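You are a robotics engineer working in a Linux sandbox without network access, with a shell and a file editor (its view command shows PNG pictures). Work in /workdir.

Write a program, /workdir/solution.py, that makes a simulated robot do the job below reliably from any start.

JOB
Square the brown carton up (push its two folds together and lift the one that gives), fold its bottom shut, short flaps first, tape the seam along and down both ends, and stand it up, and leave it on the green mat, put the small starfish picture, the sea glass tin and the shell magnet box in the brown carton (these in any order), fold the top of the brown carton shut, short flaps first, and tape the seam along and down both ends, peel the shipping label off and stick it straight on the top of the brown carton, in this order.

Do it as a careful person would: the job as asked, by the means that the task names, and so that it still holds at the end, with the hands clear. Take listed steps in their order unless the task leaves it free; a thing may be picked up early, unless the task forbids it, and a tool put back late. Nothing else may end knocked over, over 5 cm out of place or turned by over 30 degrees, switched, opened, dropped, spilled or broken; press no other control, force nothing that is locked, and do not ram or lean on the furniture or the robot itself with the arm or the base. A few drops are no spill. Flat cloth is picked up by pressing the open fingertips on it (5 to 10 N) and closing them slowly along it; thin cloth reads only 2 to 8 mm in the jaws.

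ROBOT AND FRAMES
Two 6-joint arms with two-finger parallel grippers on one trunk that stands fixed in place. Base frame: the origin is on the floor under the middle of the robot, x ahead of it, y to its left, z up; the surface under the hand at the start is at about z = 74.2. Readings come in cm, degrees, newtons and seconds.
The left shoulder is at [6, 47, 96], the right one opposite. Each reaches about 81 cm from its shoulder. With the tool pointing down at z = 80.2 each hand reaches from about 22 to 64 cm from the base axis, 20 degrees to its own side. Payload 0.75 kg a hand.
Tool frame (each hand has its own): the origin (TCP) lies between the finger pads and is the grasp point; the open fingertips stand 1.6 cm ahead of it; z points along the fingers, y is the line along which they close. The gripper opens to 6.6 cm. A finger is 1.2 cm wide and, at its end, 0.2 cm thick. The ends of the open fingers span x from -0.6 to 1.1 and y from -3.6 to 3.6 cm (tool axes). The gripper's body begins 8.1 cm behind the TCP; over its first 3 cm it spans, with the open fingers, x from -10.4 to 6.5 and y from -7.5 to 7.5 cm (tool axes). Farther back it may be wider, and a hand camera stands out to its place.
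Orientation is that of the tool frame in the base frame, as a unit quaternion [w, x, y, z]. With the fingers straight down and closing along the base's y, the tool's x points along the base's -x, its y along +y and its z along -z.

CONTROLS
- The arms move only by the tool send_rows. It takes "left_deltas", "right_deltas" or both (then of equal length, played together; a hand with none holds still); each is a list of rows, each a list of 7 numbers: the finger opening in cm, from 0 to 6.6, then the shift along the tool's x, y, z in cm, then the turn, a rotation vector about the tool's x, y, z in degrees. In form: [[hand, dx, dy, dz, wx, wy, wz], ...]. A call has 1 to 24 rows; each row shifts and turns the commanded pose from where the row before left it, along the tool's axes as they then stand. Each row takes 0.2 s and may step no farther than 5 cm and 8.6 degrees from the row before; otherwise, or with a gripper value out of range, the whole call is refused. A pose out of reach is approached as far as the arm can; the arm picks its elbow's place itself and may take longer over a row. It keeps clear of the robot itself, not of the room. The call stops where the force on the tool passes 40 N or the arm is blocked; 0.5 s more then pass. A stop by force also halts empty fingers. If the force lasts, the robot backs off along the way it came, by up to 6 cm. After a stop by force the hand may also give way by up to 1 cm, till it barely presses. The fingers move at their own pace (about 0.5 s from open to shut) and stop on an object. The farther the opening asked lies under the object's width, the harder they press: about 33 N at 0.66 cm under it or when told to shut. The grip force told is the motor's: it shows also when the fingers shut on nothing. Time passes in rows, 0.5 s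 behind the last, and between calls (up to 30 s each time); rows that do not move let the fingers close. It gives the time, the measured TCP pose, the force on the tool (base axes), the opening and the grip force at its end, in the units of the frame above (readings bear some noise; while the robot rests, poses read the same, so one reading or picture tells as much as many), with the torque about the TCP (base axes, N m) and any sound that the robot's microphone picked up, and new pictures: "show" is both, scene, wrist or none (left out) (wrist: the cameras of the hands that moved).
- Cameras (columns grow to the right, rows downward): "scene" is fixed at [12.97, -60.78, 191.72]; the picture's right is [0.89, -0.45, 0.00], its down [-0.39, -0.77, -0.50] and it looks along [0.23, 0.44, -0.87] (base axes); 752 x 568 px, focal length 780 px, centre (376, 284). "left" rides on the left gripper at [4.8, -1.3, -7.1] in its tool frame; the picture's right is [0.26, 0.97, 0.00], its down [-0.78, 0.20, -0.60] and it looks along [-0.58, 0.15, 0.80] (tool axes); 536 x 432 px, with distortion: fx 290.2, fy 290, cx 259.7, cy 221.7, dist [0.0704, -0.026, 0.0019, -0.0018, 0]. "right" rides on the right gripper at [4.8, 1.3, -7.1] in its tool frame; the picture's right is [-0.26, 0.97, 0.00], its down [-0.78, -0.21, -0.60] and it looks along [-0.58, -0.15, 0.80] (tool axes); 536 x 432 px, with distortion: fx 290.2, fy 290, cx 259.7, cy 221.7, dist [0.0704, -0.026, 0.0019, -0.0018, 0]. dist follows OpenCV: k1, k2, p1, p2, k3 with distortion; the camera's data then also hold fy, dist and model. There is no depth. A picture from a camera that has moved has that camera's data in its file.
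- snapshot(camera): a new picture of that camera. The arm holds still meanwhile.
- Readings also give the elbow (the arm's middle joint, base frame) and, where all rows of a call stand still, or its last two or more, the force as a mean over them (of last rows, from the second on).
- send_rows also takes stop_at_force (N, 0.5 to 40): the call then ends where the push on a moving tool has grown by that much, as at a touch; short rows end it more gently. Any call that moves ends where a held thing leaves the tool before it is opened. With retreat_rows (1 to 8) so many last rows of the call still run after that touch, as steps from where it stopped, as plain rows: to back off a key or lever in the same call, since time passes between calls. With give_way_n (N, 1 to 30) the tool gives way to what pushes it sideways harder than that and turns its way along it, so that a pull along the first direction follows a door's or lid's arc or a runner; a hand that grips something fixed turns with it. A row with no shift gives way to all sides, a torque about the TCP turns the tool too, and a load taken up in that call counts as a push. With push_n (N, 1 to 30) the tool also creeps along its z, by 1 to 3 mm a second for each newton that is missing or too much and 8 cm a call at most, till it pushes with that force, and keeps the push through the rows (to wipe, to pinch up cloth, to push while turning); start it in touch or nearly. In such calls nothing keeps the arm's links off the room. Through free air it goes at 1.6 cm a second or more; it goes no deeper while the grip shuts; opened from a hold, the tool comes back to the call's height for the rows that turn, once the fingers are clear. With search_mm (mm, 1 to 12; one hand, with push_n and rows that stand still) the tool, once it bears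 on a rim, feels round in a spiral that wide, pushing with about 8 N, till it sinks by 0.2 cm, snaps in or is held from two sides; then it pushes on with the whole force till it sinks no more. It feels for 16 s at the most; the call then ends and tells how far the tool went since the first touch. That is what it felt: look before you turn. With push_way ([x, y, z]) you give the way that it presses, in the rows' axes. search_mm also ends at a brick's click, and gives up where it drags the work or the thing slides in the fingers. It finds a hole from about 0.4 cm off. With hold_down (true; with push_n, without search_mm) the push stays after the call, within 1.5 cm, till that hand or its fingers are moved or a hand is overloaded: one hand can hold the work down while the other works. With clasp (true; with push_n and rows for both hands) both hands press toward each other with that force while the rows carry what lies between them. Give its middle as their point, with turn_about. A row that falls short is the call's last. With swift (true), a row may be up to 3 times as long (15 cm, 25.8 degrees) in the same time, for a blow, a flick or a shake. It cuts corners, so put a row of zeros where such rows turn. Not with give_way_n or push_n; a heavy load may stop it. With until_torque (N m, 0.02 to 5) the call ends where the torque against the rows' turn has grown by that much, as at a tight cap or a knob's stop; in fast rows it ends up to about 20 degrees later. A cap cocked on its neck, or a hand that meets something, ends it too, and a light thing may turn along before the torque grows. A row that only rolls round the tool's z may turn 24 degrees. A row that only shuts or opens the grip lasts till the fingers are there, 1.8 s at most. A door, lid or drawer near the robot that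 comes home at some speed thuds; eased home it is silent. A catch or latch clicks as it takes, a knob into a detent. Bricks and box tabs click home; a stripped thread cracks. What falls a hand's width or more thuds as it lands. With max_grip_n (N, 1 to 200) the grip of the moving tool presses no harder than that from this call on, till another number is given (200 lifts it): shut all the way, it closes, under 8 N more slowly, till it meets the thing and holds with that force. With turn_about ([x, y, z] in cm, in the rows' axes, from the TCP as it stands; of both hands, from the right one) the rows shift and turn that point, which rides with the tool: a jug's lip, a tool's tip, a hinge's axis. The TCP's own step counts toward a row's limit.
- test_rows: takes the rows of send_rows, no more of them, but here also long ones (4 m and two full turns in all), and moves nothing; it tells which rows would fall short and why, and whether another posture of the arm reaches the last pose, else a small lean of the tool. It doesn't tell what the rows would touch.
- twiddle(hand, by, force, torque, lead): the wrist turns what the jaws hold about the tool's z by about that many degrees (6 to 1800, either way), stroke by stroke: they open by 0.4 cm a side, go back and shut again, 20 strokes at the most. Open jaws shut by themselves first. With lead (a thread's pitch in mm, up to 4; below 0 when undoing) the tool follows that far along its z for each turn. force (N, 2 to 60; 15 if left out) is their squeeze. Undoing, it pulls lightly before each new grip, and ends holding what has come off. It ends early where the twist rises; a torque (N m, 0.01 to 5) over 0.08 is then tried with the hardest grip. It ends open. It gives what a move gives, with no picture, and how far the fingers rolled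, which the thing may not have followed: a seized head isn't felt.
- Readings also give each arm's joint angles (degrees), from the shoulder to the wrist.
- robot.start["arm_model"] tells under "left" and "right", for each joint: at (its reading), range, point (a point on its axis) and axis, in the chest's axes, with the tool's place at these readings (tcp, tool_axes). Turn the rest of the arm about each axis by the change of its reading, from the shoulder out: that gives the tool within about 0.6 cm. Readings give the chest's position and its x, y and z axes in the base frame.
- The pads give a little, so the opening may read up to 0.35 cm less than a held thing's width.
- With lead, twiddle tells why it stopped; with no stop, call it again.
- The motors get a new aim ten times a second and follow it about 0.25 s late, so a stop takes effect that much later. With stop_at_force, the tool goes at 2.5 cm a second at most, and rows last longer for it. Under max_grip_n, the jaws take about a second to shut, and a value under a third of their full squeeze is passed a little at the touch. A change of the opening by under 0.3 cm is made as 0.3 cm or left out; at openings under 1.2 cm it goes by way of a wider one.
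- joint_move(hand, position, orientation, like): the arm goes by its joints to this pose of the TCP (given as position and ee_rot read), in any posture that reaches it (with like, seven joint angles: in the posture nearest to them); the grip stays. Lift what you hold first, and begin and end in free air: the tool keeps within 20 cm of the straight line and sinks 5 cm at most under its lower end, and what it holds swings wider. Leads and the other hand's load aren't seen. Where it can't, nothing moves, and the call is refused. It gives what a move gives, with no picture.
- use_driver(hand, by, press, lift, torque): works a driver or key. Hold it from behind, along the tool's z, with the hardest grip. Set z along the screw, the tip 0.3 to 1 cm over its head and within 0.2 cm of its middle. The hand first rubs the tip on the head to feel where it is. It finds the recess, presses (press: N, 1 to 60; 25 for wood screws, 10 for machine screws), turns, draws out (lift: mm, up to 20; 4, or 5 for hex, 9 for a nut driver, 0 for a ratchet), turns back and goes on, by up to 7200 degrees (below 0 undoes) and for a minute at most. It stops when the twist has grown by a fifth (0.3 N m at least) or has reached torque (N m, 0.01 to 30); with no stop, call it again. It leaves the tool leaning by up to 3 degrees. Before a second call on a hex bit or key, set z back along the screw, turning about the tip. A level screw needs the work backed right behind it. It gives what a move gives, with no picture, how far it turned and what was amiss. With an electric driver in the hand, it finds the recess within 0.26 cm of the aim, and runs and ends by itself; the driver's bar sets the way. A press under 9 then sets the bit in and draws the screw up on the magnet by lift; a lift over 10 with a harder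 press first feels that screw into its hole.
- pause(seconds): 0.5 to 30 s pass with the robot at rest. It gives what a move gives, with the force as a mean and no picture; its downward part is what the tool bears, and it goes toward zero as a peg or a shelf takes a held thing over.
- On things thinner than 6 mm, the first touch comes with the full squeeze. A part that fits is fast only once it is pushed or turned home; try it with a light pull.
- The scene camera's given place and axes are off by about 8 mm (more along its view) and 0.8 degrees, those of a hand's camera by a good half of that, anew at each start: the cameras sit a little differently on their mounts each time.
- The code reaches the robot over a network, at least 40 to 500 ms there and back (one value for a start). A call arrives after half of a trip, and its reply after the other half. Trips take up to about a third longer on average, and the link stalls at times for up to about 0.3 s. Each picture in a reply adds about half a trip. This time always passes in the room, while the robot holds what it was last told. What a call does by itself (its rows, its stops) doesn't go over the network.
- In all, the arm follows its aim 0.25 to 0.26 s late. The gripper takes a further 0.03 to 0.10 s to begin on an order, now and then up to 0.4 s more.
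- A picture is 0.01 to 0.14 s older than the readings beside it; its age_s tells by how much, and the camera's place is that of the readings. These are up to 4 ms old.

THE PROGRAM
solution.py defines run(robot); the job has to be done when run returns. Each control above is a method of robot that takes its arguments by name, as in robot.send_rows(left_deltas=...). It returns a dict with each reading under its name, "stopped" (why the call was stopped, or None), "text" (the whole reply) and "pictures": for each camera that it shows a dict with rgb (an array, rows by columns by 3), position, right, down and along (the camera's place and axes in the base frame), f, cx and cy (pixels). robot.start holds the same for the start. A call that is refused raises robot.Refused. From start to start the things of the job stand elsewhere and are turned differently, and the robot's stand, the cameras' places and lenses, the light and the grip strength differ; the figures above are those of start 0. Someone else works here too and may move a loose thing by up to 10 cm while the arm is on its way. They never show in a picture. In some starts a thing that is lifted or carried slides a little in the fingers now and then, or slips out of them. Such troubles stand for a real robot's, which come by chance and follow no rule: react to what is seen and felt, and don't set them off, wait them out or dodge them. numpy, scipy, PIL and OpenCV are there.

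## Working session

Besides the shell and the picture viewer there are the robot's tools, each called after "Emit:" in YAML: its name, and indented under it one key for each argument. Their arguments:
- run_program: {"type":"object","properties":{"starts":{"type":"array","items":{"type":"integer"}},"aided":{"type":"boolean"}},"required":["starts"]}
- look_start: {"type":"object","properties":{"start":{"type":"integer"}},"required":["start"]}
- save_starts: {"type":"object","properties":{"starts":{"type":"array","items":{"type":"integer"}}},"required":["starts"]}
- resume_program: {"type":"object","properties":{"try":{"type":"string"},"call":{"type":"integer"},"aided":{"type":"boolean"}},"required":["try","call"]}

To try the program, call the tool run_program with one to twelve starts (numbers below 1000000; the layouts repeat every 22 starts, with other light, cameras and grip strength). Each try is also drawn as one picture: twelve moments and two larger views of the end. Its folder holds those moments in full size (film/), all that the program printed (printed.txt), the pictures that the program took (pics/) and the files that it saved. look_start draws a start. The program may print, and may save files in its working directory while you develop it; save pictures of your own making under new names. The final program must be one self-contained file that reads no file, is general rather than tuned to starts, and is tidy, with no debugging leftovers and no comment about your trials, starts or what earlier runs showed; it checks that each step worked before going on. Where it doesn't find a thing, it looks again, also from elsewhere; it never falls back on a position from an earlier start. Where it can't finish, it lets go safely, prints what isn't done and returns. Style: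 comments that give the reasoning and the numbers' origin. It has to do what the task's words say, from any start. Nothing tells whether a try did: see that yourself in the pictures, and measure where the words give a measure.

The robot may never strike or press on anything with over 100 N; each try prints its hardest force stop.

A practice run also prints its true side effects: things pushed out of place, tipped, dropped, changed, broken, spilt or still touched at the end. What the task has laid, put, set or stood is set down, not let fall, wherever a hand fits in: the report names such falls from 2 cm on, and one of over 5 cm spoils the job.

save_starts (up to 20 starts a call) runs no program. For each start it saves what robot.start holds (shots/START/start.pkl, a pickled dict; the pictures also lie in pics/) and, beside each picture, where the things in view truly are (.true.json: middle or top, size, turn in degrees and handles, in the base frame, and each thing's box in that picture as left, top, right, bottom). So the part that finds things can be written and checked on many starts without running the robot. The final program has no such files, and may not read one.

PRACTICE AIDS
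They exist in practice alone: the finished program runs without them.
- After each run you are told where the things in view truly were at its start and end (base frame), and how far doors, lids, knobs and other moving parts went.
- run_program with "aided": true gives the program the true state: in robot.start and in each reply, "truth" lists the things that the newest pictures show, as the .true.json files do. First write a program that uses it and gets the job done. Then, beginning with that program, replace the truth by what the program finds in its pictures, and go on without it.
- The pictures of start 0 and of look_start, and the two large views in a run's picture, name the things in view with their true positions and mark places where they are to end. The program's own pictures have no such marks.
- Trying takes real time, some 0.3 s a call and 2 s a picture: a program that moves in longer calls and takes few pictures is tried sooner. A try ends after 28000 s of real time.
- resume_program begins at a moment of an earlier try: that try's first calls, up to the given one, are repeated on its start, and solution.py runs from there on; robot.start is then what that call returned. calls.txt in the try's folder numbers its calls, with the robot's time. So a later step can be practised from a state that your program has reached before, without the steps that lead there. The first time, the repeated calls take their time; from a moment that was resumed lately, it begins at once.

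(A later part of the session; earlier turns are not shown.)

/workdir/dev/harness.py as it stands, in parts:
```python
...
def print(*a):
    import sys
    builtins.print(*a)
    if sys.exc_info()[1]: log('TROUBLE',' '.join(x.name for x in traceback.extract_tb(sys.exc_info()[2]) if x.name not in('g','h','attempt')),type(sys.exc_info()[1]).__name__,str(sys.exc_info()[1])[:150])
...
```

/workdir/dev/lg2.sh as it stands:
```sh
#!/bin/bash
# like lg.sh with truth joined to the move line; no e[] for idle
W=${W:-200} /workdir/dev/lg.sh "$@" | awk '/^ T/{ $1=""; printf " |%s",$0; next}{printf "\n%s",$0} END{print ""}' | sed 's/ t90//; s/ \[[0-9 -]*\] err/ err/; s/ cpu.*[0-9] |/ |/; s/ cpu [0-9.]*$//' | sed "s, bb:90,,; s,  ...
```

```bash
cd /workdir; cat src/h_close.py src/h_gun.py
```

```text
# ----------------------------------------------------------------------------
# Folding an end of the carton shut.  Poses are in the frame of the rim:
# x along the seam, toward the right arm's end, and z up.
# ----------------------------------------------------------------------------
class Folding(Squaring):
    def bending_pose(self, carton, hinge, along, way, angle, gap, lean):
        """One fingertip on a flap that is bent this way by this angle, with the other so far before it."""
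        radius, tilt = np.interp(angle, (40, 90), (6.1, 4.5)), np.interp(angle, (0, 40, 70, 110), (3, 8, 20, 12))
        tip = hinge - 0.4 * Z + radius * (Z * cos(angle) + way * sin(angle)) + 0.3 * (Z * sin(angle) - way * cos(angle))
        # Leaning along the crease, the hand's body stays clear of the other flaps.
        R = axes(pointing(way, tilt, along)[:, 2] - along * np.tan(np.radians(lean)), x=along)
        return carton.rim @ tip_at(tip + gap / 2 * (way * cos(tilt) + Z * sin(tilt)), R)

    def short_flap_pose(self, carton, arm, angle, gap=0.0):
        along = vec(cos(carton.skew), sin(carton.skew), 0) * arm.side
        # The near camera has to dip in between the long flaps before the hand leans to lift the far one over them.
        lean = np.interp(angle, (105, 140), (10, 21))
        return self.bending_pose(carton, -arm.side * HALF_LONG * X - 2.3 * along, along, np.cross(along, Z), angle, gap, lean)

    def from_both_sides(self, force):
        """A force of the left hand, in the carton's axes, and its mirror image for the right hand."""
        return {arm: self.carton.frame[:3, :3] @ (vec(arm.side, arm.side, 1) * force) for arm in self.arms}

    def pinch_and_bend(self, pose_for, way, goal):
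        """Pinch two opposite flaps, pull the carton square and to the goal by them, and bend them to 75 degrees."""
        def paths_for(carton):
            states = [(0, CARD), (11, 0.7), (22, 1), (32, 1.4), (42, 1.7), (46, 3.2), (60, 3.2), (75, 3.2)]
            pinch = {arm: pose_for(carton, arm, 0, CARD) for arm in self.arms}
            return {arm: [shifted(pinch[arm], 4.5 * Z), pinch[arm]] + [pose_for(goal, arm, *state) for state in states]
                    for arm in self.arms}

        paths = self.reach_for_carton(paths_for, 4.5)
        self.go({arm: path[1] for arm, path in paths.items()}, 1)
        self.settle(*self.arms)
        self.set_grip(0, *self.arms, max_grip_n=8)
        self.go({arm: path[2] for arm, path in paths.items()}, 1, 2)
        self.carton = goal
        # The hands stay upright, so the fingers have to part as the flaps lean over between them.
        for grip, part, ahead, down in ((0, np.s_[3:5], 3, 1), (1.4, np.s_[5:7], 4, 2), (3.2, np.s_[7:], 1, 5)):
            self.left.grip = self.right.grip = grip
            self.go({arm: path[part] for arm, path in paths.items()}, 0.6, push=self.from_both_sides(way * ahead - Z * down))

    def crease(self, pose_for, way, most):
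        """Bend two flaps on from about 75 degrees and let them go: they spring back by about 55 degrees."""
        def bend(angles, step, force):
            self.go({arm: [pose_for(self.carton, arm, angle) for angle in angles] for arm in self.arms}, step,
                    push=self.from_both_sides(force))

        self.left.grip = self.right.grip = 0
        bend((85, 95), 0.6, -5 * Z)
        bend(np.linspace(95, most, 6)[1:], 0.5, 6.5 * (way * cos(most) - Z * sin(most)))
        self.settle(*self.arms, within=1.2)
        self.take(self.robot.pause(seconds=15))  # a crease gives way slowly
        bend(np.linspace(most, most - 105, 11)[1:], 1, 0 * Z)
        self.go({arm: shifted(arm.aim, out) for arm, out in self.from_both_sides(4.5 * Z - 1.5 * way).items()})

    def fold_short_flaps(self):
        """The long flaps would jam on short ones that do not rest near 90.  Folded in, these also keep the carton square."""
        def paths_for(carton):
            angles = np.linspace(min(*carton.flaps[:2], 60) - 20, 80, 8)
            paths = {arm: [self.short_flap_pose(carton, arm, angle) for angle in angles] for arm in self.arms}
            return {arm: [shifted(path[0], 4.5 * Z)] + path for arm, path in paths.items()}

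        if max(self.carton.flaps[:2]) < 30:
            goal = self.taping_place(self.carton.stance).but(flaps=(40, 40, *self.carton.flaps[2:]))
            self.pinch_and_bend(self.short_flap_pose, X, goal)
        else:
            self.go({arm: path[1:] for arm, path in self.reach_for_carton(paths_for, 0).items()}, 0.7)
        self.crease(self.short_flap_pose, X, 146)
        self.carton = self.carton.but(flaps=(85, 85, *self.carton.flaps[2:]))

    def long_flap_pose(self, carton, arm, angle):
        inward = -arm.side * Y
        back = np.interp(angle, (-75, -15), (2.5, 0.5))  # the edge of a spread flap rides on the finger's shank
        tip = -inward * HALF_SHORT + 5.5 * (Z * cos(angle) + inward * sin(angle)) + back * (Z * sin(angle) - inward * cos(angle))
        # Each arm comes aslant from its own end.  Flatter fingers would lift the carton by its spread flaps.
        slant, least = (60, 45) if arm is self.left else (30, 27)
        tilt = np.interp(angle, (-20, 20, 90), (least, 45, 40))
        return carton.rim @ tip_at(tip, pointing(rot(Z, slant) @ inward, tilt, -arm.side * Z))

    def fold_long_flaps(self):
        """Both at once, so that the pushes cancel.  False if they jam on a short flap."""
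        def paths_for(carton):
            first = min(carton.flaps[2:])
            angles = np.maximum((first, first * 0.67 + 7, first * 0.33 + 14, 22, 35, 50, 65, 78, 90), first - 5)
            paths = {arm: [self.long_flap_pose(carton, arm, angle) for angle in angles] for arm in self.arms}
            return {arm: [shifted(path[0], 3.5 * arm.side * carton.frame[:3, 1])] + path for arm, path in paths.items()}

        paths = self.reach_for_carton(paths_for, 0)
        for part in (np.s_[1:3], np.s_[3:6]):
            self.go({arm: path[part] for arm, path in paths.items()}, 0.5, push=self.from_both_sides((0, -4, -1.5)))
        for force in (4, 4, 7, 7, 10, 10, 13, 13, None):
            if (self.right.lag() - self.left.lag()) @ self.carton.frame[:3, 1] < 1.2:
                break
            if force is None:
                self.go({arm: path[4::-1] for arm, path in paths.items()}, 1, push=self.from_both_sides((0, 0, 0)))
                return False
            self.press(self.from_both_sides((0, -force, -0.3 * force)), 20)
        self.go({arm: path[6:] for arm, path in paths.items()}, 0.5, push=self.from_both_sides((0, 0, -5)))
        self.carton = self.carton.but(flaps=(90,) * 4)
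        return True

    def fold_shut(self):
        """Ends with the left hand holding both long flaps down, one fingertip on each."""
        left, right = self.arms
        if min(self.carton.flaps) > 25:  # folded once already, and perhaps pushed away since
            self.slide_carton(self.taping_place(self.carton.stance).but(flaps=self.carton.flaps), 3)
        for _ in range(3):
            if max(self.carton.flaps[2:]) < 25:
                self.fold_short_flaps()
            if self.fold_long_flaps():
                break
        else:
            raise Trouble("the flaps jam")
        self.press({right: -7 * Z})
        self.find_carton()
        rim = self.carton.rim
        self.go({left: shifted(left.aim, rim[:3, :3] @ vec(0, 3, 9))}, 1.5, push={left: 0 * Z})
        # Its flap has sprung up to 40 degrees; the outer fingertip takes it down again.
        path = [rim @ tip_at(vec(-7.5, y, z), pointing(X, 45, -Z)) for y, z in ((1.2, 8), (1.2, 3), (0.3, 1.5), (0, 0.4))]
        left.grip = 6.6
        self.go({left: path[0]})
        self.settle(left)
        self.go({left: path[1]}, 0.7)
        # 20 N, at a friction of 0.3, keep the carton from sliding under the roller and the tape's pull.
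        self.go({left: path[2:]}, 0.4, push={left: -20 * Z})
        self.go({right: shifted(right.aim, rim[:3, :3] @ vec(0, -4, 5))}, 1.5, push={right: 0 * Z})


# ----------------------------------------------------------------------------
# Taking the tape gun up and putting it back.
# ----------------------------------------------------------------------------
ROLLER = vec(14.15, -5.1, 76.9)  # in the gun's frame; its radius is 1.2
GUN_GRIP = pose((-3.5, -1.7, 76.6), pointing(X, 0, X))  # at the root of the handle, as near the weight as can be
SWIVEL = 4.8  # degrees by which its nose sinks round the pads, give or take 1.5
GUN_ROLL = ((drum(3.6, 0.8, 5.15, (74.6, 79.4)), 2), (drum(3.6, 0.8, 3.5, 79.4), 1))  # the tape and its hub
OVER, BESIDE = (7, 6, 30), (17, 4, 45)  # clear of the carton: see gun_pose()
GUN_BALLS = np.array([(3.9, 0.8, 76.9, 6.3), (*ROLLER, 2.8), (10, -3, 76.9, 3.5)] + [(x, -1.7, 76.9, 2) for x in (-8, -11, -14)])


def gun_in_hand(seat, swivel):
    """The gun's pose in the tool frame when it is off its seat by so much, and its nose has sunk round the pads."""
    pads = pose(GUN_GRIP[:3, 3] - 0.9 * Z)
    return inv(GUN_GRIP) @ pads @ pose(R=rot(Y, swivel)) @ inv(pads) @ pose(seat)


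def handy_place(M):
    """The nearest place where the gun points about ahead and is near enough for the shoulder to lift it."""
    return level_pose(np.clip(M[0, 3], 44, 49), np.clip(M[1, 3], -46, -38), np.clip(heading(M[:, 0]), -15, -5))


def lies_at(M, goal):
    return steps_between(M, goal, 2, 8) == 1


class GunHandling(Folding):
    gun_home = None  # where it lay before the robot touched it
    gun_astray = False  # it has not been seen at its handy place since it was last touched
    gun_seat = gun_width = None  # how the hand's camera saw it sit, and the fingers' opening then
    gun_swivel, gun_grip = SWIVEL, GUN_GRIP  # how far its nose is taken to have sunk, and the tool's pose on it

    def gun_pose(self, x, z, lean):
        """The tool's pose with the roller's axis at (x, z) in the rim's frame, and the gun leaning toward +x."""
        R = rot(Y, lean) @ np.column_stack([-Z, X, -Y])
        return self.carton.rim @ pose(vec(x, 0, z) - R @ ROLLER, R) @ self.gun_grip

    def hold_gun(self, swivel):
        """The handle is 2.2 cm thick and the gun weighs 4 N, which draw it out of the pads by some 3 mm."""
        gun = gun_in_hand(0.3 * X, swivel)
        self.gun_swivel, self.gun_grip = swivel, inv(gun)
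        balls = np.column_stack([place(gun, GUN_BALLS[:, :3]), GUN_BALLS[:, 3]])
        self.right.carry(1.5, balls, 4.0, place(gun, (2, -0.5, 76.9)), place(gun, ROLLER))

    def gun_path(self, home):
        """Tool poses to look at the gun, to reach it, and to raise it.

        Lifted flat, the gun swivels in the fingers, so it is rolled on to its edge with its nose on the table.
        The hand begins with 11 degrees of that roll, which keeps the forearm off the end of its turn.
        """
        def rolled(point, roll, dip=0):
            return home @ pose(point, rot(Y, dip) @ rot(X, roll)) @ pose(-point)

        # The camera sees nothing beyond its own side of the hand, so the hand looks from a tipped pose.
        look = rolled(GUN_GRIP[:3, 3], 30) @ pose((-2, -1.7, 91), pointing(X, 28, X))
        reach = [rolled(GUN_GRIP[:3, 3], 11) @ GUN_GRIP @ pose(-back * Z) for back in (6, 0)]
        nose = vec(ROLLER[0], ROLLER[1] - 1.2, TABLE)
        options = [[look] + reach + [shifted(rolled(nose, roll, dip), lift * Z) @ GUN_GRIP
                                     for roll, dip, lift in ((25, 1, 0), (most, 3, 0), (most, 5, 9))] for most in (60, 52, 45, 38)]
        return max(options, key=lambda path: min(self.right.posture(path)[1], 5))

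    def carrying_path(self, raised):
        """On from the raised gun's pose, low over the table and round the leaflet, to beside the carton."""
        roller = inv(self.gun_grip) @ pose(ROLLER)
        first, last, path = raised @ roller, self.gun_pose(*BESIDE) @ roller, []
        for share, back in ((0.2, 3), (0.4, 5), (0.6, 5), (0.8, 3), (1, 0)):
            M = shifted(blend(first, last, share), -back * X)
            M[2, 3] = np.interp(share, (0, 0.3, 0.75, 1), (first[2, 3], TABLE + 6, TABLE + 7, last[2, 3]))
            path.append(M @ inv(roller))
        return path

    def grip_handle(self, path):
        """Go in from one pose to the other and shut the hand on the gun's handle.  False if it is not there."""
        right = self.right
        self.go({right: path[0]}, 1.5)
        self.settle(right)
        if not self.creep(right, path[1]):
            return False
        self.settle(right)
        self.set_grip(0, right, max_grip_n=200)
        return 1.6 < right.width < 2.7

    def release_handle(self):
        self.right.carry()
        self.set_grip(5, self.right)
        self.go({self.right: self.right.aim @ pose(-7 * Z)}, 1.5)

    def take_gun(self, then):
        """Take the gun from a handy place and bring it beside the carton, in a posture that suits the poses to come."""
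        right = self.right

        def choose(M):
            path = self.gun_path(M)
            return path + self.carrying_path(path[-1]) + then if lies_at(M, handy_place(M)) else path[:1]

        for _ in range(5):
            if self.gun_astray:
                self.slide_gun(handy_place(self.gun_home))
            before = self.places[GUN]
            path = self.reach_for(right, GUN, choose, 5)
            if self.gun_home is None or steps_between(self.places[GUN], before, 3, 12) > 1:  # someone else has moved it
                self.gun_home = self.places[GUN]
            self.gun_astray = True
            if len(path) > 1:
                if self.grip_handle(path[1:3]):
                    return self.raise_gun(path[3:6])
                self.release_handle()
        raise Trouble("the tape gun could not be gripped")

    def raise_gun(self, path):
        right = self.right
        del self.places[GUN]
        self.hold_gun(0)
        self.go({right: path[:2]}, 1.2, 5)
        # With its nose on the table the gun's swivel is known: later pictures are compared with this one.
        self.gun_seat = self.fit_gun((0, 0, 0, SWIVEL - 0.8), (0.5, 0.2, 0.5, 0.001))[0][:3]
        self.go({right: path[2]}, 1.2, 5)
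        self.gun_width = right.width
        self.hold_gun(SWIVEL)
        self.go({right: self.carrying_path(path[2])}, 1.5, 5)

    def note_gun_slipped(self):
        self.places[GUN] = pose((*place(self.right.read, 4 * Z)[:2], 0))
        self.set_grip(5, self.right)

    def slide_gun(self, goal):
        """Find the gun, and slide it along the table till it is seen to lie at the goal."""
        right = self.right

        def path(turn, pitch, lean):
            R = rot(X, lean) @ pointing(X, pitch, rot(Z, turn) @ X)
            here, there = (M @ pose(GUN_GRIP[:3, 3], R) for M in (self.places[GUN], goal))
            return [here @ pose(-back * Z) for back in (6, 0)] + [shifted(blend(here, there, t), 0.3 * Z) for t in (0.1, 0.5, 1)]

        for _ in range(4):
            self.survey(right, [GUN])
            self.gun_astray = not lies_at(self.places[GUN], goal)
            if not self.gun_astray:
                return
            boxes = self.things(but=GUN) + self.carton.boxes()
            slants = sorted(((pitch, lean) for pitch in (5, -15, 25, -35, 45) for lean in (0, 12, -12)), key=norm)
            best = right.roomiest([path(turn, *slant) for slant in slants for turn in (0, 180)], boxes, 1)
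            self.approach({right: best}, 5)
            if self.grip_handle(best[:2]):
                self.go({right: best[2:]}, 1, 4)
                self.places[GUN] = goal
            self.release_handle()
        raise Trouble("the tape gun could not be slid to its place")

    def fit_gun(self, start, spread):
        """Fit the seat and the swivel of gun_in_hand() to the roll of tape in the hand's own picture."""
        view = self.look(self.right)

        def parts(p):
            return [(place(self.right.read @ gun_in_hand(p[:3], p[3]), corners), number) for corners, number in GUN_ROLL]

        return view.match([ramp(view.blueness - view.redness, 0.1, 0.25), view.card], parts, start, spread, (16, 8, 4))

    def gun_sits_well(self, most_swivel):
        """It may swivel on in the fingers.  The picture shows only more than the usual, and that about 2 degrees short."""
        (*_, swivel), agreement = self.fit_gun((*self.gun_seat, 8), (0.001, 0.001, 0.001, 15))
        self.hold_gun(swivel + 2 if swivel > 6 and agreement > 0.7 else SWIVEL)
        seated = abs(self.gun_seat[0]) < 1.2 and abs(self.right.width - self.gun_width) < 0.13
        return seated and agreement > 0.88 and self.gun_swivel < most_swivel

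    def put_gun_down(self):
        right, goal = self.right, handy_place(self.gun_home)
        up = [P @ inv(GUN_GRIP) @ self.gun_grip for P in self.gun_path(goal)[2:]]
        way = self.carrying_path(up[-1])[::-1] + up[::-1]
        try:
            self.approach({right: way}, 0)
            self.go({right: way[1:-3]}, 1.5, 5)
            self.settle(right)
            self.go({right: way[-3:]}, 1, 5)
            self.release_handle()
            self.places[GUN] = goal
        except Slipped:
            self.note_gun_slipped()
```

```bash
cd /workdir; cat src/h_tape.py src/i_turn.py
```

```text
# ----------------------------------------------------------------------------
# Taping: up one end, along the seam and down the other end.  A point of the way
# is (x, z, lean), as in gun_pose().  About 1 N m twists the gun in the fingers,
# so it always leans the way that the roller is pushed.
# ----------------------------------------------------------------------------
END, TOP = HALF_LONG + CARD + 1.2, CARD / 2 + 1.2  # the roller on an end wall and on the flaps
LEG = -3.9  # each strip goes nearly half way down, short of the other's end


class Closing(GunHandling):
    taped = None  # the stance in which the carton was last taped

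    def on_wall(self, x, z):
        """The flatter the gun lies, the less the wall twists it, but near the mat the hand needs room."""
        heights, leans = ((5.7, 13), (55, 68)) if x > 0 else ((5.7, 9), (-62, -68))
        return x, z, np.interp(self.carton.rim[2, 3] + z - MAT, heights, leans)

    def roller_at(self, tool):
        return place(inv(self.carton.rim) @ tool, self.right.point)

    def roll(self, points, push=(0, 0), step=0.45):
        """Take the roller through the points, while its push (x, z) grows to the one given."""
        right, push = self.right, self.carton.rim[:3, :3] @ vec(push[0], 0, push[1])
        self.go({right: [self.gun_pose(*point) for point in points]}, step, 4, push={right: push})
        if push.any() and not -0.15 < right.width - self.gun_width < 0.33:  # 3.3 mm are a twist of 15 degrees
            raise Caught("the tape gun has shifted in the fingers")

    def find_wall(self, way):
        self.settle(self.right)
        if not self.feel(self.right, way * self.carton.rim[:3, 0], 4):
            raise Trouble("the roller did not meet the carton")
        return self.roller_at(self.right.aim)[0]

    def bear_on(self, point, force, sunk):
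        """Press the roller on.  Where the carton yields or the gun twists the push fades, so the aim follows by up to 2 cm."""
        inward = vec(*unit(force), 0)
        for _ in range(3):
            self.roll([point + sunk * inward], force)
            beyond = -self.right.lag() @ self.carton.rim[:3, :3] @ inward[[0, 2, 1]]
            if beyond < 0.2 or sunk == 2:
                break
            sunk = min(sunk + beyond, 2)
        return sunk

    def lay_tape(self, way, press):
        """Press the roller on and roll it along the way.  False if the tape does not stick.

        It sticks under 5 N or more and within 1.3 cm of the seam, and only then is the roll heard to rip.  While
        it is silent a harder press is tried, and then other swivels: 4 degrees move the roller by that much.
        """
        inward, sunk = vec(*unit(press), 0), 0
        for start, end in zip(way, way[1:]):
            swivel = self.gun_swivel
            for harder, change in ((0, 0), (2, 0), (2, 4), (2, -4)):
                if harder:
                    self.roll([end + (sunk - 1) * inward])
                    self.hold_gun(swivel + change)
                    self.roll([start + (sunk - 1) * inward])
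                self.heard, force = "", press + harder * inward[:2]
                sunk = self.bear_on(start, force, sunk)
                # The tape's pull and the joints' friction hold the roller back with about 3 N.
                self.roll([end + sunk * inward], force + 3 * unit(np.subtract(end, start)[:2]))
                if "rip" in self.heard:
                    break
            else:
                self.hold_gun(swivel)
                return False
        return True

    def untwisted(self, x, z, lean):
        """A twist by the near wall that parts the fingers by 1 mm leaves the roller 14 mm behind: this makes up for it."""
        behind = np.clip(14 * (self.right.width - self.gun_width), 0, 3)
        return x - behind * cos(lean), z + behind * sin(lean), lean

    def tape_near_end(self):
        """Up the wall and over the edge.  Returns where the roller is to come down; None if the tape does not stick."""
        self.roll([BESIDE], step=2)
        self.find_carton()
        self.roll([self.on_wall(END + 2.3, LEG)], step=1)
        x = self.find_wall(-1)
        if not self.lay_tape([self.on_wall(x, z) for z in (LEG, LEG + 1.3, -0.3)], (-6.5, 0)):
            self.roll([self.on_wall(x + 3, LEG), BESIDE], step=1)
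            return None
        self.roll([self.untwisted(*self.on_wall(x, 0.5))], (-5, 3))
        # A roller that is at all low catches on the flaps' ends, so it hops over them.
        self.roll([self.untwisted(x + 0.5, TOP + 1.5, 50)], (0, 3))
        self.roll([self.untwisted(x - 2, TOP + 1.5, 20)], (0, 2))
        return self.untwisted(x - 2.5, TOP, 20)

    def tape_flaps(self, *way):
        for leg in zip(way, way[1:]):
            if not self.lay_tape(leg, (0, -7)) or "snap" in self.heard:
                raise Trouble("the tape does not stick to the flaps")

    def hold_beside_seam(self):
        """The left hand makes way, and holds the carton down beside the tape.  Returns its way there."""
        left, rim, R = self.left, self.carton.rim, pointing(unit((1, -1, 0)), 45, -Z)
        way = [rim @ tip_at(vec(*at), R) for at in ((-6, 9, 7), (0, 5.5, 4), (0, 5.5, 0.4))]
        self.let_up(left)
        self.go({left: [shifted(left.aim, 2 * Z), shifted(left.aim, rim[:3, :3] @ vec(-4, 0, 6))]}, 1)
        left.grip = 0
        self.go({left: way[:2]})
        self.settle(left)
        self.go({left: way[2]}, 0.7)
        self.press({left: -16 * Z})
        self.find_carton()
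        return way

    def tape_far_end(self, top):
        """Over the edge, which shows as the roller sinks under the top, and down the wall.  Returns the wall's x."""
        for beyond in (0, 0.5, 1, 1.5):
            if self.roller_at(self.right.read)[2] > top - 0.6:
                self.roll([(0.3 - END - beyond, top - 0.5, -40)], (-1, -4))
        self.roll([self.on_wall(-END - 1.2, -0.6)])
        x = self.find_wall(1)
        with contextlib.suppress(Caught):  # end_is_bare() sees whether it has stuck
            self.lay_tape([self.on_wall(x, z) for z in (-0.8, LEG - 0.3)], (6, 0))
        return x

    def cut_tape(self, x):
        """Drawn away by 10 cm, the gun cuts it.  It swings about the hand, as the shoulder could not lift it farther out."""
        for away, rise, lean in ((1, -0.6, -30), (6.5, -0.3, -12), (9, 0.3, -3), (11, 1, 5), (14, 3, 10)):
            if away < 10 or not self.heard.endswith("snap"):
                self.roll([(x - away, LEG + rise, lean)], step=0.7)
        if not self.heard.endswith("snap"):
            raise Trouble("the tape was not cut")

    def tape_seam(self, most_swivel):
        """Begins with the left hand on the flaps.  Returns early, with it still there, where a new grip may help."""
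        left, right = self.arms
        way = [self.on_wall(x, z) for x, z in ((END, LEG), (END, 0), (-END, 0), (-END, LEG))]
        self.take_gun([self.gun_pose(*point) for point in way[:2] + [(0, TOP, 15)] + way[2:] + [(-26, -2, 10)]])
        self.go({right: self.gun_pose(*OVER)}, 2, 4)
        self.settle(right)
        landing = self.gun_sits_well(most_swivel) and self.tape_near_end()
        if not landing:
            return
        self.tape_flaps(landing, (4.5, TOP, 18), (0, TOP, 15))
        self.press({right: -6 * Z})
        top = self.roller_at(right.read)[2]
        holding = self.hold_beside_seam()  # half the seam is enough to keep the flaps shut
        self.tape_flaps((0, top, 15), (-5, top, 10), (1.7 - END, top, -15))
        x = self.tape_far_end(top)
        self.cut_tape(x)
        self.taped = self.carton.stance
        self.let_up(left)
        self.go({right: [self.gun_pose(x - 9, 1, 5), self.gun_pose(x - 4, 7, 10)], left: holding[1::-1]}, 1)
        self.travel(right, self.gun_pose(*OVER))
        self.gun_sits_well(most_swivel)

    def tape_up(self):
        for most_swivel in (11, 11, 18, 18, 18):
            try:
                self.tape_seam(most_swivel)
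                self.put_gun_down()
            except Slipped:
                self.note_gun_slipped()
            if self.taped == self.carton.stance:
                return self.slide_gun(handy_place(self.gun_home))
        raise Trouble("the tape could not be got to stick")

    def end_is_bare(self, arm):
        """Look at the end wall on an arm's side: tape is redder than the card beside it by 0.5 in log colour."""
        wall = shifted(self.carton.rim, -arm.side * (HALF_LONG + CARD) * self.carton.rim[:3, 0])
        inward = self.carton.turn + (0 if arm is self.left else 180)
        view = self.look_from(arm, place(wall, -2 * Z), 24, (50, 40, 60), inward + vec(0, -20, 20, -40, 40))
        self.park(arm)
        if view is None:
            return False
        middle, beside = (view.sample(view.redness - view.blueness, place(wall, slab([0], ys, (-1.5, -2, -2.5, -3)))[None])
                          for ys in ((-1, -0.5, 0, 0.5, 1), (-6, -5, -4.5, 4.5, 5, 6)))
        return np.median(middle) < np.median(beside) + 0.15

    def close_end(self):
        if self.taped != self.carton.stance:
            self.fold_shut()
            self.tape_up()
        self.park(self.right, self.left)
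        self.find_carton()
        if any(self.end_is_bare(arm) for arm in self.arms):
            self.taped = None
            raise Trouble("the tape does not reach down both ends")


# ----------------------------------------------------------------------------
# Turning the carton over and opening it wide.
# ----------------------------------------------------------------------------
class Turning(Closing):
    def loading_place(self):
        """Between the arms, wholly on the mat, and within the left hand's reach from end to end."""
        return self.carton.but(x=max(38, self.mat[0, 3] - 6), y=2, turn=-85)

    def clasp_pose(self, carton, arm, roll, lift, out=0.0, pitch=10):
        """Both open fingertips on an end wall, in line with the centre of weight, with the carton rolled so far.

        Tipped by more than 12 degrees they would skid on the card.  The hands are set off sideways against
        each other: whichever tips touch first, three of them will.
        """
        weight = 1.6  # from the walls' middle toward the top flaps
        height = carton.frame[2, 3] + (weight if carton.stance == "on bottom" else -weight)
        frame = level_pose(carton.x, carton.y, carton.turn, height + lift) @ pose(R=rot(X, roll))
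        spot = arm.side * vec(-HALF_LONG - CARD - out, 1.65, 0)
        return frame @ tip_at(spot, pointing(arm.side * X, 90 - pitch * cos(roll), Z))

    def clasp_way(self, carton, arm, roll):
        """Down beside an end wall and on to it."""
        return [self.clasp_pose(carton, arm, roll, *at) for at in ((12, 2.5, 30), (1, 2), (0, 0))]

    def clasp_place(self, wanted, roll):
        """A place on the mat, near the one wanted, where the hands can come down so low."""
        def room(carton):
            return min(arm.room(self.clasp_way(carton, arm, roll), self.things()) for arm in self.arms)

        places = [wanted.changed((x, y, turn, 0)) for x in (0, -2, 2) for y in (0, -2, -4, -6) for turn in (0, 10, -10)]
        places.sort(key=lambda c: 2 * abs(c.x - wanted.x) + abs(c.y - wanted.y) + abs(c.turn - wanted.turn) / 4)
        return max(places, key=lambda carton: min(room(carton), 0.5))

    def turning_paths(self, carton, goal):
        def path(arm, sense):
            # 7 cm up, the flaps swing clear of the mat and the hands of what lies beside it.
            way = vec(goal.x - carton.x, goal.y - carton.y, goal.turn - carton.turn, 0)
            rolling = [self.clasp_pose(carton.changed(way * roll / 180), arm, sense * roll, 7) for roll in range(0, 181, 15)]
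            return self.clasp_way(carton, arm, 0) + rolling + [self.clasp_pose(goal, arm, 180, 1.5)] + self.clasp_way(goal, arm, 180)[::-1]

        options = [{arm: path(arm, sense) for arm in self.arms} for sense in (1, -1)]
        return max(options, key=lambda paths: min(arm.posture(path)[1] for arm, path in paths.items()))

    def turn_over(self):
        def run(part, step, turn=5, **options):
            self.go({arm: path[part] for arm, path in paths.items()}, step, turn, **options)

        if self.carton.stance == "on bottom":
            return
        self.slide_carton(self.clasp_place(self.loading_place().but(y=-2), 0))
        goal = self.clasp_place(self.loading_place().but(stance="on bottom", flaps=(0, 0, 0, 0)), 180)
        paths = self.reach_for_carton(lambda carton: self.turning_paths(carton, goal), 6.6)
        run(1, 1.5)
        self.settle(*self.arms)
        run(2, 0.5)
        self.press(self.from_both_sides((14, 0, 0)))
        for part in (np.s_[3:6], np.s_[6:13], np.s_[13:-3]):
            run(part, 1.2)
            if norm(place(self.left.read, TIP) - place(self.right.read, TIP)) < 2 * HALF_LONG - 2:
                raise Slipped("the carton slipped from between the hands")
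        run(-3, 0.4)
        run(-2, 0.5, push=self.from_both_sides((0, 0, 0)))
        run(-1, 2)
        self.carton = goal
        self.park(*self.arms)
        self.find_carton(flaps=(3, 3, 3, 3))

    def spread_long_flaps(self):
        """The hand's cameras need the room.  Both at once and by their middles, or the carton would slide or spin."""
        def pose_for(carton, arm, angle, gap=0.0):
            return self.bending_pose(carton, arm.side * vec(-1, HALF_SHORT, 0), -arm.side * X, arm.side * Y, angle, gap, 36)

        if max(self.carton.flaps[2:]) < -30:
            return
        self.pinch_and_bend(pose_for, Y, self.loading_place())
        self.crease(pose_for, Y, 96)
        self.carton = self.carton.but(flaps=(0, 0, -52, -52))
        self.park(*self.arms)
        self.find_carton(flaps=(0.1, 0.1, 15, 15))
        if max(self.carton.flaps[2:]) > -30:
            raise Trouble("the long flaps do not stay spread")
```

```bash
cd /workdir; cat src/j_load.py src/k_label.py
```

```text
# ----------------------------------------------------------------------------
# Putting the three things in: side by side, across the carton.
# ----------------------------------------------------------------------------
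# Place along the carton, and the hand's lean toward the middle that keeps its body off the short flap.
SLOTS = {PICTURE: (6.6, 20), MAGNETS: (-6.6, -20), TIN: (0, 0)}
PITCH = 6  # toward the camera's side, which leaves both cameras the same room over the long flaps


class Loading(Turning):
    item = None  # what the left hand holds: its kind, where it lay and the way down to there
    covered = 0  # see floor_covered()

    def picking_path(self, kind, M):
        """Over a thing and down round its long sides, as upright as its neighbours allow."""
        def path(turn, pitch, lean):
            R = rot(X, lean) @ pointing(-X, PITCH + pitch, X)
            grip = M @ level_pose(0, 0, turn) @ tip_at(Z * (TABLE + 2 * kind.boxes[0][1][2] - 2.1), R)
            return [grip @ pose((3, 0, -11)), grip @ pose(-4 * Z), grip]

        slants = sorted(((pitch, lean) for pitch in range(-40, 31, 10) for lean in (0, 10, -10)), key=norm)
        paths = [path(turn, *slant) for slant in slants for turn in range(0, 360, 30 if kind is TIN else 180)]
        return self.left.roomiest(paths, self.things(but=kind) + self.carton.boxes(), 1)

    def pick_up(self, kind):
        """Returns the thing's corners in the tool frame."""
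        left, (body, half) = self.left, kind.boxes[0]
        for trust in (False, False, True, True):
            path = self.reach_for(left, kind, lambda M: self.picking_path(kind, M), 6.6)
            self.go({left: path[1]}, 1.5)
            self.settle(left, within=0.15)
            if (trust or self.is_still_there(left, kind)) and self.creep(left, path[2]):
                break
            self.go({left: path[1::-1]}, 1.5)
        else:
            raise Trouble("the fingers do not get round the %s" % kind.name)
        self.settle(left, within=0.15)
        self.set_grip(0, left, max_grip_n=22)
        corners = block(inv(left.read) @ self.places[kind] @ body, half)
        self.item = kind, self.places.pop(kind), path
        left.carry(2 * half[1] - 0.9, np.column_stack([corners, np.ones(len(corners))]))
        self.nudge(left, 2 * Z, 0.7)
        self.nudge(left, 6 * Z, 1.5)
        return corners

    def slot_path(self, carton, kind, corners):
        """From above the flaps down to where the thing's lowest corner is just over the floor."""
        along, lean = SLOTS[kind]
        floor = MAT + CARD * (2 if along else 1) + 0.25  # the short flaps do not reach to the middle

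        def path(side, back):
            R = rot(Z, carton.turn) @ rot(Y, -lean) @ pointing(-side * Y, PITCH, side * Y)
            spots = corners @ R.T
            at = place(carton.frame, (along, 0, 0)) - spots.mean(0)
            down = pose((at[0], at[1], floor - spots[:, 2].min()), R)
            above = tip_at(place(carton.rim, (0, 0, FLAP + 4.5)), rot(carton.frame[:3, 1], lean - back) @ R)
            return [above] + [down @ pose(-up * Z) for up in (7, 2.5, 0)]

        paths = [path(side, back) for back in (10, 20, 30) for side in (-1, 1)]
        return max(paths, key=lambda path: min(self.left.room(path[:-1], []), 2))

    def put_in(self, kind):
        left = self.left
        corners = self.pick_up(kind)
        path = self.reach_for_carton(lambda carton: {left: self.slot_path(carton, kind, corners)}, 0)[left]
        self.go({left: path[1:3]}, 1.2)
        self.settle(left)
        self.creep(left, path[3])
        self.let_item_go()
        self.go({left: path[2::-1]}, 1.2)

    def let_item_go(self, least=0.0):
        self.item = None
        self.left.carry()
        self.set_grip(np.clip(self.left.width + 1, least, 6.6), self.left)

    def put_item_back(self):
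        (kind, home, path), left = self.item, self.left
        self.approach({left: path}, 0)
        self.go({left: path[1]}, 1.5)
        self.creep(left, path[2])
        self.let_item_go()
        self.places[kind] = home
        self.go({left: path[1::-1]}, 1.5)

    def floor_covered(self):
        """The area in cm2 that things cover of the carton's floor: they are paler and less brown than it."""
        view = self.look_from(self.left, self.carton.frame[:3, 3], 33)
        if view is None:
            raise Trouble("there is no looking into the carton")
        spots = place(self.carton.frame, slab(np.arange(-10.5, 10.6, 0.25), np.arange(-6.5, 6.6, 0.25), -1.7))[None]
        brown, shade, clear = (view.sample(image, spots) for image in (view.redness - view.blueness, view.shade, view.clear))
        floor = brown > np.percentile(brown, 75) - 0.2
        return (~floor * (shade > np.percentile(shade[floor], 25)) * clear).sum() / 16

    def load(self):
        left = self.left
        for kind in ITEMS:
            for _ in range(6):
                if kind not in self.places:
                    break
                try:
                    self.put_in(kind)
                except Slipped:
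                    self.let_item_go(5.5)
                    self.go({left: left.aim @ pose(-5 * Z)})
                fallen, covered = pose((*left.read[:2, 3], 0)), self.floor_covered()
                if covered > self.covered + 10:  # the tin, which is the smallest, covers 25
                    self.covered = covered
                else:
                    self.places[kind] = fallen
                    self.survey(left, [kind])
            else:
                raise Trouble("the %s could not be put in" % kind.name)
        self.park(left)


# ----------------------------------------------------------------------------
# The label.  A point of its way is (x, z, slope): where the pinched spot is, from
# the middle of the flat label, and how steeply the label runs down from there.
# ----------------------------------------------------------------------------
PINCH = (-4, 0.1, 15)
# The 9.7 cm beyond the pinch do not stretch, and droop by 14 degrees: both ways keep them just taut.
PEELING = ((-3.8, 1, 25), (-3, 2.5, 30), (-2, 4, 30), (-0.5, 6, 30), (1, 8, 30), (1.5, 12, 25))
LAYING = ((-1.9, 9, 25), (-1.9, 5.9, 25), (-2.8, 4.3, 25), (-3.5, 2.7, 25), (-3.9, 1.3, 23), (-4.1, 0.6, 22))
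LEAVING = ((-4.1, 1.3, 22), (-8, 1.6, 22), (-11, 5, 22))
# One finger above the label and one under it, from straight ahead or aslant, with the camera on either side.
HOLDS = [tip_at(0 * Z, rot(Z, turn) @ axes(X, x=side * Y)) for turn in (0, -15, 15, -30, 30, -45, 45) for side in (1, -1)]


def label_way(frame, points, hold):
    return [frame @ pose((x, 0, z), rot(Y, slope)) @ hold for x, z, slope in points]


def label_shows(view, feeder):
    """Whether the label's place is paler than the feeder round it, as the label is by 0.5.  None if too little is in view."""
    middle = slab(range(-1, 6), range(-3, 4), LABEL.level)
    rim = np.vstack([slab((6.5, 7), range(-3, 4), LABEL.level), slab(range(-1, 8), (-4.8, 4.8), LABEL.level)])
    middle, rim = (view.sample(view.shade, spots)[view.sample(view.clear, spots) > 0.99]
                   for spots in (place(feeder, middle)[None], place(feeder, rim)[None]))
    return np.percentile(middle, 30) > np.median(rim) + 0.25 if min(len(middle), len(rim)) >= 3 else None


class Labelling(Loading):
    hold = None  # the left tool's pose on the label while it has it

    def peeling_path(self, M, hold):
        path = label_way(shifted(M, LABEL.level * Z), ((-6, 9, 55), (-9, 1.5, 15), (-7.2, 0.8, 15), PINCH) + PEELING, hold)
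        # The first pose has the whole label in the camera's view, beyond the fingers.
        return [path[0] @ pose(place(inv(path[0]) @ M, (1, 0, LABEL.level)) - (-2, 0, 11))] + path[1:]

    def label_room(self, M, carton, hold):
        """Room in cm for peeling and laying."""
        left, boxes = self.left, self.things(but=LABEL)
        ways = ((self.peeling_path(M, hold), boxes + carton.boxes()), (label_way(carton.top, LAYING + LEAVING, hold), boxes))
        return min(2, *(left.room(path, boxes) for path, boxes in ways))

    def labelling_place(self):
        """Wholly on the mat, and out of the way of the hand that fetches the label."""
        best = None
        for y, turn in ((0, -60), (0, -75), (-6, -60), (-6, -75), (0, -90), (-6, -90)):
            carton = self.carton.but(x=self.mat[0, 3] - 1, y=self.mat[1, 3] + y, turn=turn)
            room = max(self.label_room(self.places[LABEL], carton, hold) for hold in HOLDS)
            if best is None or room > best[0]:
                best = room, carton
            if room == 2:
                break
        return best[1]

    def peel_label(self):
        left = self.left

        def choose(M):
            return self.peeling_path(M, max(HOLDS, key=lambda hold: self.label_room(M, self.carton, hold)))

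        self.slide_carton(self.labelling_place())
        self.park(self.right, left)
        for _ in range(3):
            path = self.reach_for(left, LABEL, choose, 6.6)
            feeder, left.grip = self.places[LABEL], 3
            self.go({left: path[1:3]}, 1.2)
            self.settle(left)
            self.go({left: path[3]}, 0.6)
            self.settle(left)
            self.set_grip(0, left, max_grip_n=200)
            self.go({left: path[4:]}, 0.4)
            shows = label_shows(self.look(left), feeder)
            if not (label_shows(self.look(), feeder) if shows is None else shows):
                self.hold = inv(label_way(shifted(feeder, LABEL.level * Z), [PINCH], np.eye(4))[0]) @ path[3]
                return left.carry(balls=[(0, 0, 5, 5), (0, 0, 9, 5)])
        raise Trouble("the label could not be peeled off")

    def rubbing_pose(self, arm, x, y, z):
        """Closed fingertips on the carton's top, with the hands leaning apart."""
        toward, camera = (rot(Z, -15) @ X, -Z) if arm is self.left else (rot(Z, -50) @ -X, -Z)
        return self.carton.top @ tip_at(vec(x, y, z), pointing(toward, 40, camera))

    def lay_label(self):
        (left, right), hold = self.arms, self.hold
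        if hold is None:
            return
        self.reach_for_carton(lambda carton: {left: label_way(carton.top, LAYING + LEAVING, hold)}, 0)
        self.hold = None
        left.carry()
        self.settle(left)
        self.go({left: label_way(self.carton.top, LAYING[1:], hold)}, 0.4)

        # The glue also holds the lower finger, so the right hand presses the far half on before that is drawn out.
        path = [self.rubbing_pose(right, x, 0, z) for x, z in ((6, 7), (4.5, 2), (4.5, 0), (1, 0))]
        self.approach({right: path}, 0)
        self.go({right: path[1]}, 1)
        self.settle(right)
        self.go({right: path[2]}, 0.5, push={right: -3 * Z})
        self.go({right: path[3]}, 0.5, push={right: self.carton.top[:3, :3] @ vec(-3, 0, -3)})
        left.grip = 1.5
        self.go({left: label_way(self.carton.top, LEAVING, hold)}, 0.35)
        self.let_up(right)
        self.go({right: self.rubbing_pose(right, 3, 0, 3)}, 1)

    def smooth_label(self):
        """Outward with both hands at once, so that the carton stays in its place."""
        left, right = self.arms
        self.approach({arm: [self.rubbing_pose(arm, -arm.side * x, 0, z) for x, z in ((5, 6), (5, 0), (0, 0))]
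                       for arm in (right, left)}, 0)
        for middle, y in ((-1.7, 0), (0, 2.6), (1.7, -2.6)):
            def both(out, z, shift=middle):
                return {arm: self.rubbing_pose(arm, shift - arm.side * out, y, z) for arm in self.arms}

            self.go(both(2.2, 1.5), 1)
            self.settle(left, right)
            self.go(both(2.2, 0), 0.5, push=self.from_both_sides((0, 0, -2.5)))
            self.go(both(5.4, 0, 0), 0.4, push=self.from_both_sides((-3, 0, -2.5)))
            self.let_up(left, right)
            self.go(both(5.4, 2, 0), 1)
        self.go(both(7, 7, 0))
        self.park(right, left)
        self.find_carton()
        self.check_label()

    def check_label(self):
        top = self.carton.top
        stuck = Kind("label", top[2, 3], [(slab((-5.7, 5.7), (-3.8, 3.8), 0), [1])], maps=["paper"])
        (*_, turn), score = self.look().search(stuck, top[:2, 3], 2.5, self.carton.turn + np.arange(-20, 21), 0.2)
        if score < 0.5 or abs(turn - self.carton.turn) > 10:
            raise Trouble("the label is not straight on the carton's top")
```

```bash
cd /workdir; awk 'length>120{print FILENAME":"FNR": "$0}' src/*.py; cat src/[a-z]_*.py > tmp/final.py; python3 - <<'E'
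import ast,re,collections
s=open('/workdir/tmp/final.py').read()
t=ast.parse(s)
names=set()
for n in ast.walk(t):
    if isinstance(n,(ast.FunctionDef,ast.ClassDef)): names.add(n.name)
    if isinstance(n,ast.Name) and isinstance(n.ctx,ast.Store): names.add(n.id)
    if isinstance(n,ast.Attribute) and isinstance(n.ctx,ast.Store): names.add(n.attr)
    if isinstance(n,ast.arg): names.add(n.arg)
loads=collections.Counter()
for n in ast.walk(t):
    if isinstance(n,ast.Name) and isinstance(n.ctx,ast.Load): loads[n.id]+=1
    if isinstance(n,ast.Attribute) and isinstance(n.ctx,ast.Load): loads[n.attr]+=1
print([n for n in names if not loads[n]])
E
```

```text
src/b_arm.py:131:         """The least room in cm to obstacles, to joint limits and to a straight wrist; the fingers may touch the table."""
src/b_arm.py:183:                               block(f[6] @ pose((0, s * (self.width / 2 + 1.5), -6)), (2.8, 2.0, 0.1))]) for s in (-1, 1)]
src/b_arm.py:315:                 if any(steps_between(arm.read, arm.fk(q), 3, 12) > 1 or np.abs(arm.q - q).max() > 45 for arm, q in goals.items()):
src/d_things.py:13:     return np.array([(x + radius * cos(a), y + radius * sin(a), z) for a in range(0, 360, 15) for z in np.atleast_1d(zs)])
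src/d_things.py:50: FLAT_CARTON = Kind("carton", 75, [(slab((-18.7, 18.7), (-12.3, 12.3), 75), [1])], maps=["card"], turns=range(-180, 0, 3))
src/d_things.py:59:                + [(place(level_pose(2.3, 0.1, a), slab((0, 2), (-0.5, 0.5), 76.6)), (205, 175, 140)) for a in range(10, 360, 72)]
src/d_things.py:66:            + [box((-5.4, 5.4), (-2.7, 2.7), 80, level_pose(3.9, 0.8, a)) for a in (0, 60, 120)], maps=["blue", "orange"])
src/d_things.py:70:               (slab((-4.4, -2.3), (-2.9, 2.9), 81.5), (135, 133, 131)), (slab((-0.8, 0.3), (-3.1, 3.1), 81.5), (190, 150, 145))],
src/d_things.py:123:             spans += [(middle + Z * HALF_WALL, (Z * cos(angle) - out * sin(angle)) * FLAP, out * cos(angle) + Z * sin(angle))]
src/e_calib.py:17:     on_line = (cv2.morphologyEx(shade, cv2.MORPH_TOPHAT, np.ones((7, 7))) > 0.2) & (np.hypot(real, imaginary) > 0.8 * total)
src/f_sight.py:25:         return [leaflet] + [(M @ B, half) for kind, M in self.places.items() if kind is not but for B, half in kind.boxes]
src/f_sight.py:149:                 fit, agreement = view.match([view.green, view.card], parts, np.zeros(len(spread)), spread, (16, 8, 4, 2, 1))
src/f_sight.py:160:         """Look at a spot with a hand's camera, at the first of the tilts that the arm allows.  None if there is none."""
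src/f_sight.py:184:             fit, _ = view.match([view.blue, view.orange], lambda p: GUN.at(M @ level_pose(*p)), (0, 0, 0), (1, 1, 4), (4, 2, 1))
src/g_square.py:32:             aside, under = np.interp(angle, (2, 10, 45), (0.3, 0, 0.2)), np.interp(angle, (2, 10, 45), (0.57, 0.45, 1.2))
src/g_square.py:33:             return at(11 + aside + out + 15 * cos(angle), CARD - under + 15 * sin(angle), np.interp(angle, (10, 45), (-22, -5)))
src/g_square.py:56:             return {arm: [arm.reaching(place(top, (*spot, z))) for z in (6, 2, 0)] for arm, spot in zip(self.arms, spots)}
src/h_close.py:18:         return self.bending_pose(carton, -arm.side * HALF_LONG * X - 2.3 * along, along, np.cross(along, Z), angle, gap, lean)
src/h_close.py:41:             self.go({arm: path[part] for arm, path in paths.items()}, 0.6, push=self.from_both_sides(way * ahead - Z * down))
src/h_close.py:58:         """The long flaps would jam on short ones that do not rest near 90.  Folded in, these also keep the carton square."""
src/h_close.py:75:         tip = -inward * HALF_SHORT + 5.5 * (Z * cos(angle) + inward * sin(angle)) + back * (Z * sin(angle) - inward * cos(angle))
src/h_close.py:120:         path = [rim @ tip_at(vec(-7.5, y, z), pointing(X, 45, -Z)) for y, z in ((1.2, 8), (1.2, 3), (0.3, 1.5), (0, 0.4))]
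src/h_gun.py:9: GUN_BALLS = np.array([(3.9, 0.8, 76.9, 6.3), (*ROLLER, 2.8), (10, -3, 76.9, 3.5)] + [(x, -1.7, 76.9, 2) for x in (-8, -11, -14)])
src/h_gun.py:59:                                      for roll, dip, lift in ((25, 1, 0), (most, 3, 0), (most, 5, 9))] for most in (60, 52, 45, 38)]
src/h_gun.py:133:             return [here @ pose(-back * Z) for back in (6, 0)] + [shifted(blend(here, there, t), 0.3 * Z) for t in (0.1, 0.5, 1)]
src/h_gun.py:155:             return [(place(self.right.read @ gun_in_hand(p[:3], p[3]), corners), number) for corners, number in GUN_ROLL]
src/h_gun.py:160:         """It may swivel on in the fingers.  The picture shows only more than the usual, and that about 2 degrees short."""
src/h_tape.py:35:         """Press the roller on.  Where the carton yields or the gun twists the push fades, so the aim follows by up to 2 cm."""
src/h_tape.py:71:         """A twist by the near wall that parts the fingers by 1 mm leaves the roller 14 mm behind: this makes up for it."""
src/h_tape.py:121:         """Drawn away by 10 cm, the gun cuts it.  It swings about the hand, as the shoulder could not lift it farther out."""
src/h_tape.py:170:         middle, beside = (view.sample(view.redness - view.blueness, place(wall, slab([0], ys, (-1.5, -2, -2.5, -3)))[None])
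src/i_turn.py:38:             rolling = [self.clasp_pose(carton.changed(way * roll / 180), arm, sense * roll, 7) for roll in range(0, 181, 15)]
src/i_turn.py:39:             return self.clasp_way(carton, arm, 0) + rolling + [self.clasp_pose(goal, arm, 180, 1.5)] + self.clasp_way(goal, arm, 180)[::-1]
src/i_turn.py:71:             return self.bending_pose(carton, arm.side * vec(-1, HALF_SHORT, 0), -arm.side * X, arm.side * Y, angle, gap, 36)
src/j_load.py:91:         brown, shade, clear = (view.sample(image, spots) for image in (view.redness - view.blueness, view.shade, view.clear))
src/k_label.py:11: HOLDS = [tip_at(0 * Z, rot(Z, turn) @ axes(X, x=side * Y)) for turn in (0, -15, 15, -30, 30, -45, 45) for side in (1, -1)]
src/k_label.py:19:     """Whether the label's place is paler than the feeder round it, as the label is by 0.5.  None if too little is in view."""
src/k_label.py:31:         path = label_way(shifted(M, LABEL.level * Z), ((-6, 9, 55), (-9, 1.5, 15), (-7.2, 0.8, 15), PINCH) + PEELING, hold)
src/k_label.py:38:         ways = ((self.peeling_path(M, hold), boxes + carton.boxes()), (label_way(carton.top, LAYING + LEAVING, hold), boxes))
src/l_job.py:37:         """Out of touch: back along the fingers, or with the gun up and away from the carton, as far as the range allows."""
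src/z_run.py:6:     print("Not done: %s." % "; ".join(name for name, _ in steps) if steps else "The parcel is packed, taped and labelled.")
['paper', '_', 'at_level']
```

```bash
cd /workdir; . dev/f.sh; type f | head -20; grep -n "TROUBLE" runs/084_start77/log.txt; ls runs/084_start77 | head -30; f 084_start77 262 300 | cut -c1-220
```

```text
f is a function
f () 
{ 
    W=170 dev/lg2.sh $1 start | awk -v a=$2 -v b=$3 '{n=$1+0; if(n>0)c=n; if(c>=a&&c<=b)print}' | sed 's/ [a-z][a-z]:[-0-9]*//g' | cut -c1-170
}
382:TROUBLE close_end _tape tape_up tape_seam tape_far_end find_wall Trouble the roller did not meet the carton
calls.txt
ck_0.pkl
ck_1094.pkl
ck_1129.pkl
ck_1155.pkl
ck_1188.pkl
ck_1215.pkl
ck_135.pkl
ck_157.pkl
ck_201.pkl
ck_70.pkl
ck_709.pkl
ck_770.pkl
ck_800.pkl
ck_85.pkl
ck_924.pkl
film
film.png
log.txt
looks.pkl
pics
printed.txt
solution.py
262 r[49 -49.3 79.2] e[0.4 0.1 0.5] F[-2 0 0] g5.11
263 r[49.2 -49.3 78.7] e[0.5 0.1 0.5] F[1 0 1] g5.11
264 r[49.2 -49.2 78.2] e[0.5 0.1 0.5] F[1 -1 0] g5.11
265 r[49.3 -49.2 77.6] e[0.5 0.1 0.4] F[-1 0 1] g5.11
266 r[49.2 -49.1 77] e[0.4 0.1 0.4] F[-1 0 2] g5.11
267 r[49.2 -49.1 76.4] e[0.3 0.1 0.3] F[-1 0 0] g5.11
268 r[49.1 -49.1 75.9] e[0.3 0.2 0.3] F[-2 -1 2] g5.11
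269 r[49.2 -49 75.3] e[0.3 0.2 0.3] F[-2 -1 2] g5.11
272 r[48.6 -49.3 74.9] e[-0.3 -0.1 -0.1] F[1 1 4] g2.18
273 r[44.9 -47.6 75.1] e[-0.3 -0.3 -0.2] F[4 0 -5] g2.18
274 r[45.1 -47.6 75.4] e[-0.2 -0.3 0.1] F[3 0 -3] g4.99
275 r[44.4 -47.6 82.3] e[-0.3 -0.3 0] F[-1 0 -2] g4.99 | C[35.8,-12.6,86.6] y-49
 spot tape gun 0.88 [48.9 -46] -5 err [-0.2 0.2] 1
 spot tape gun 0.83 [49 -46.1] -5 err [-0.1 0.1] 0
287 r[46 -48.6 81.3] e[0.5 -0.3 0.4] F[-3 1 0] g4.99
289 r[45.6 -48.2 80.3] e[0.1 0.1 0] F[1 0 1] g4.99
290 r[45.7 -48 79.8] e[0.1 0.2 0.1] F[1 0 1] g4.99
291 r[45.7 -47.8 79.1] e[0.1 0.2 -0.1] F[1 0 2] g4.99
292 r[45.7 -47.7 78.8] e[0.2 0.2 0.2] F[1 -1 2] g4.99
293 r[45.6 -47.6 78.2] e[0.1 0.2 0.3] F[1 0 2] g4.99
294 r[45.6 -47.5 77.5] e[0 0.1 0.1] F[0 0 1] g4.99
295 r[45.7 -47.4 76.9] e[0.1 0.2 0.1] F[0 0 1] g4.99
296 r[45.7 -47.4 76.2] e[0.1 0 0] F[1 0 1] g4.99
297 r[45.7 -47.2 75.6] e[0.1 0.1 -0.1] F[0 -1 0] g4.99
298 r[45.7 -47.2 74.9] e[0.1 0.1 -0.1] F[0 0 1] g4.99
299 r[45.8 -47.1 74.9] e[0.1 0.1 -0.1] F[0 -1 10] g2.26
 swivel 0.0
300 r[62.8 -55.7 76.3] e[0 0 -0.2] F[-2 2 -3] g2.18 | C[35.8,-12.6,86.6] y-49 G[-0.2 0.2 -0.1] tw1,-3
 in hand [-0.2 0.1 0.7 4] agree 0.97 | C[35.8,-12.7,86.6] y-49 G[-0.1 0.2 -0.1] tw1,-3
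```

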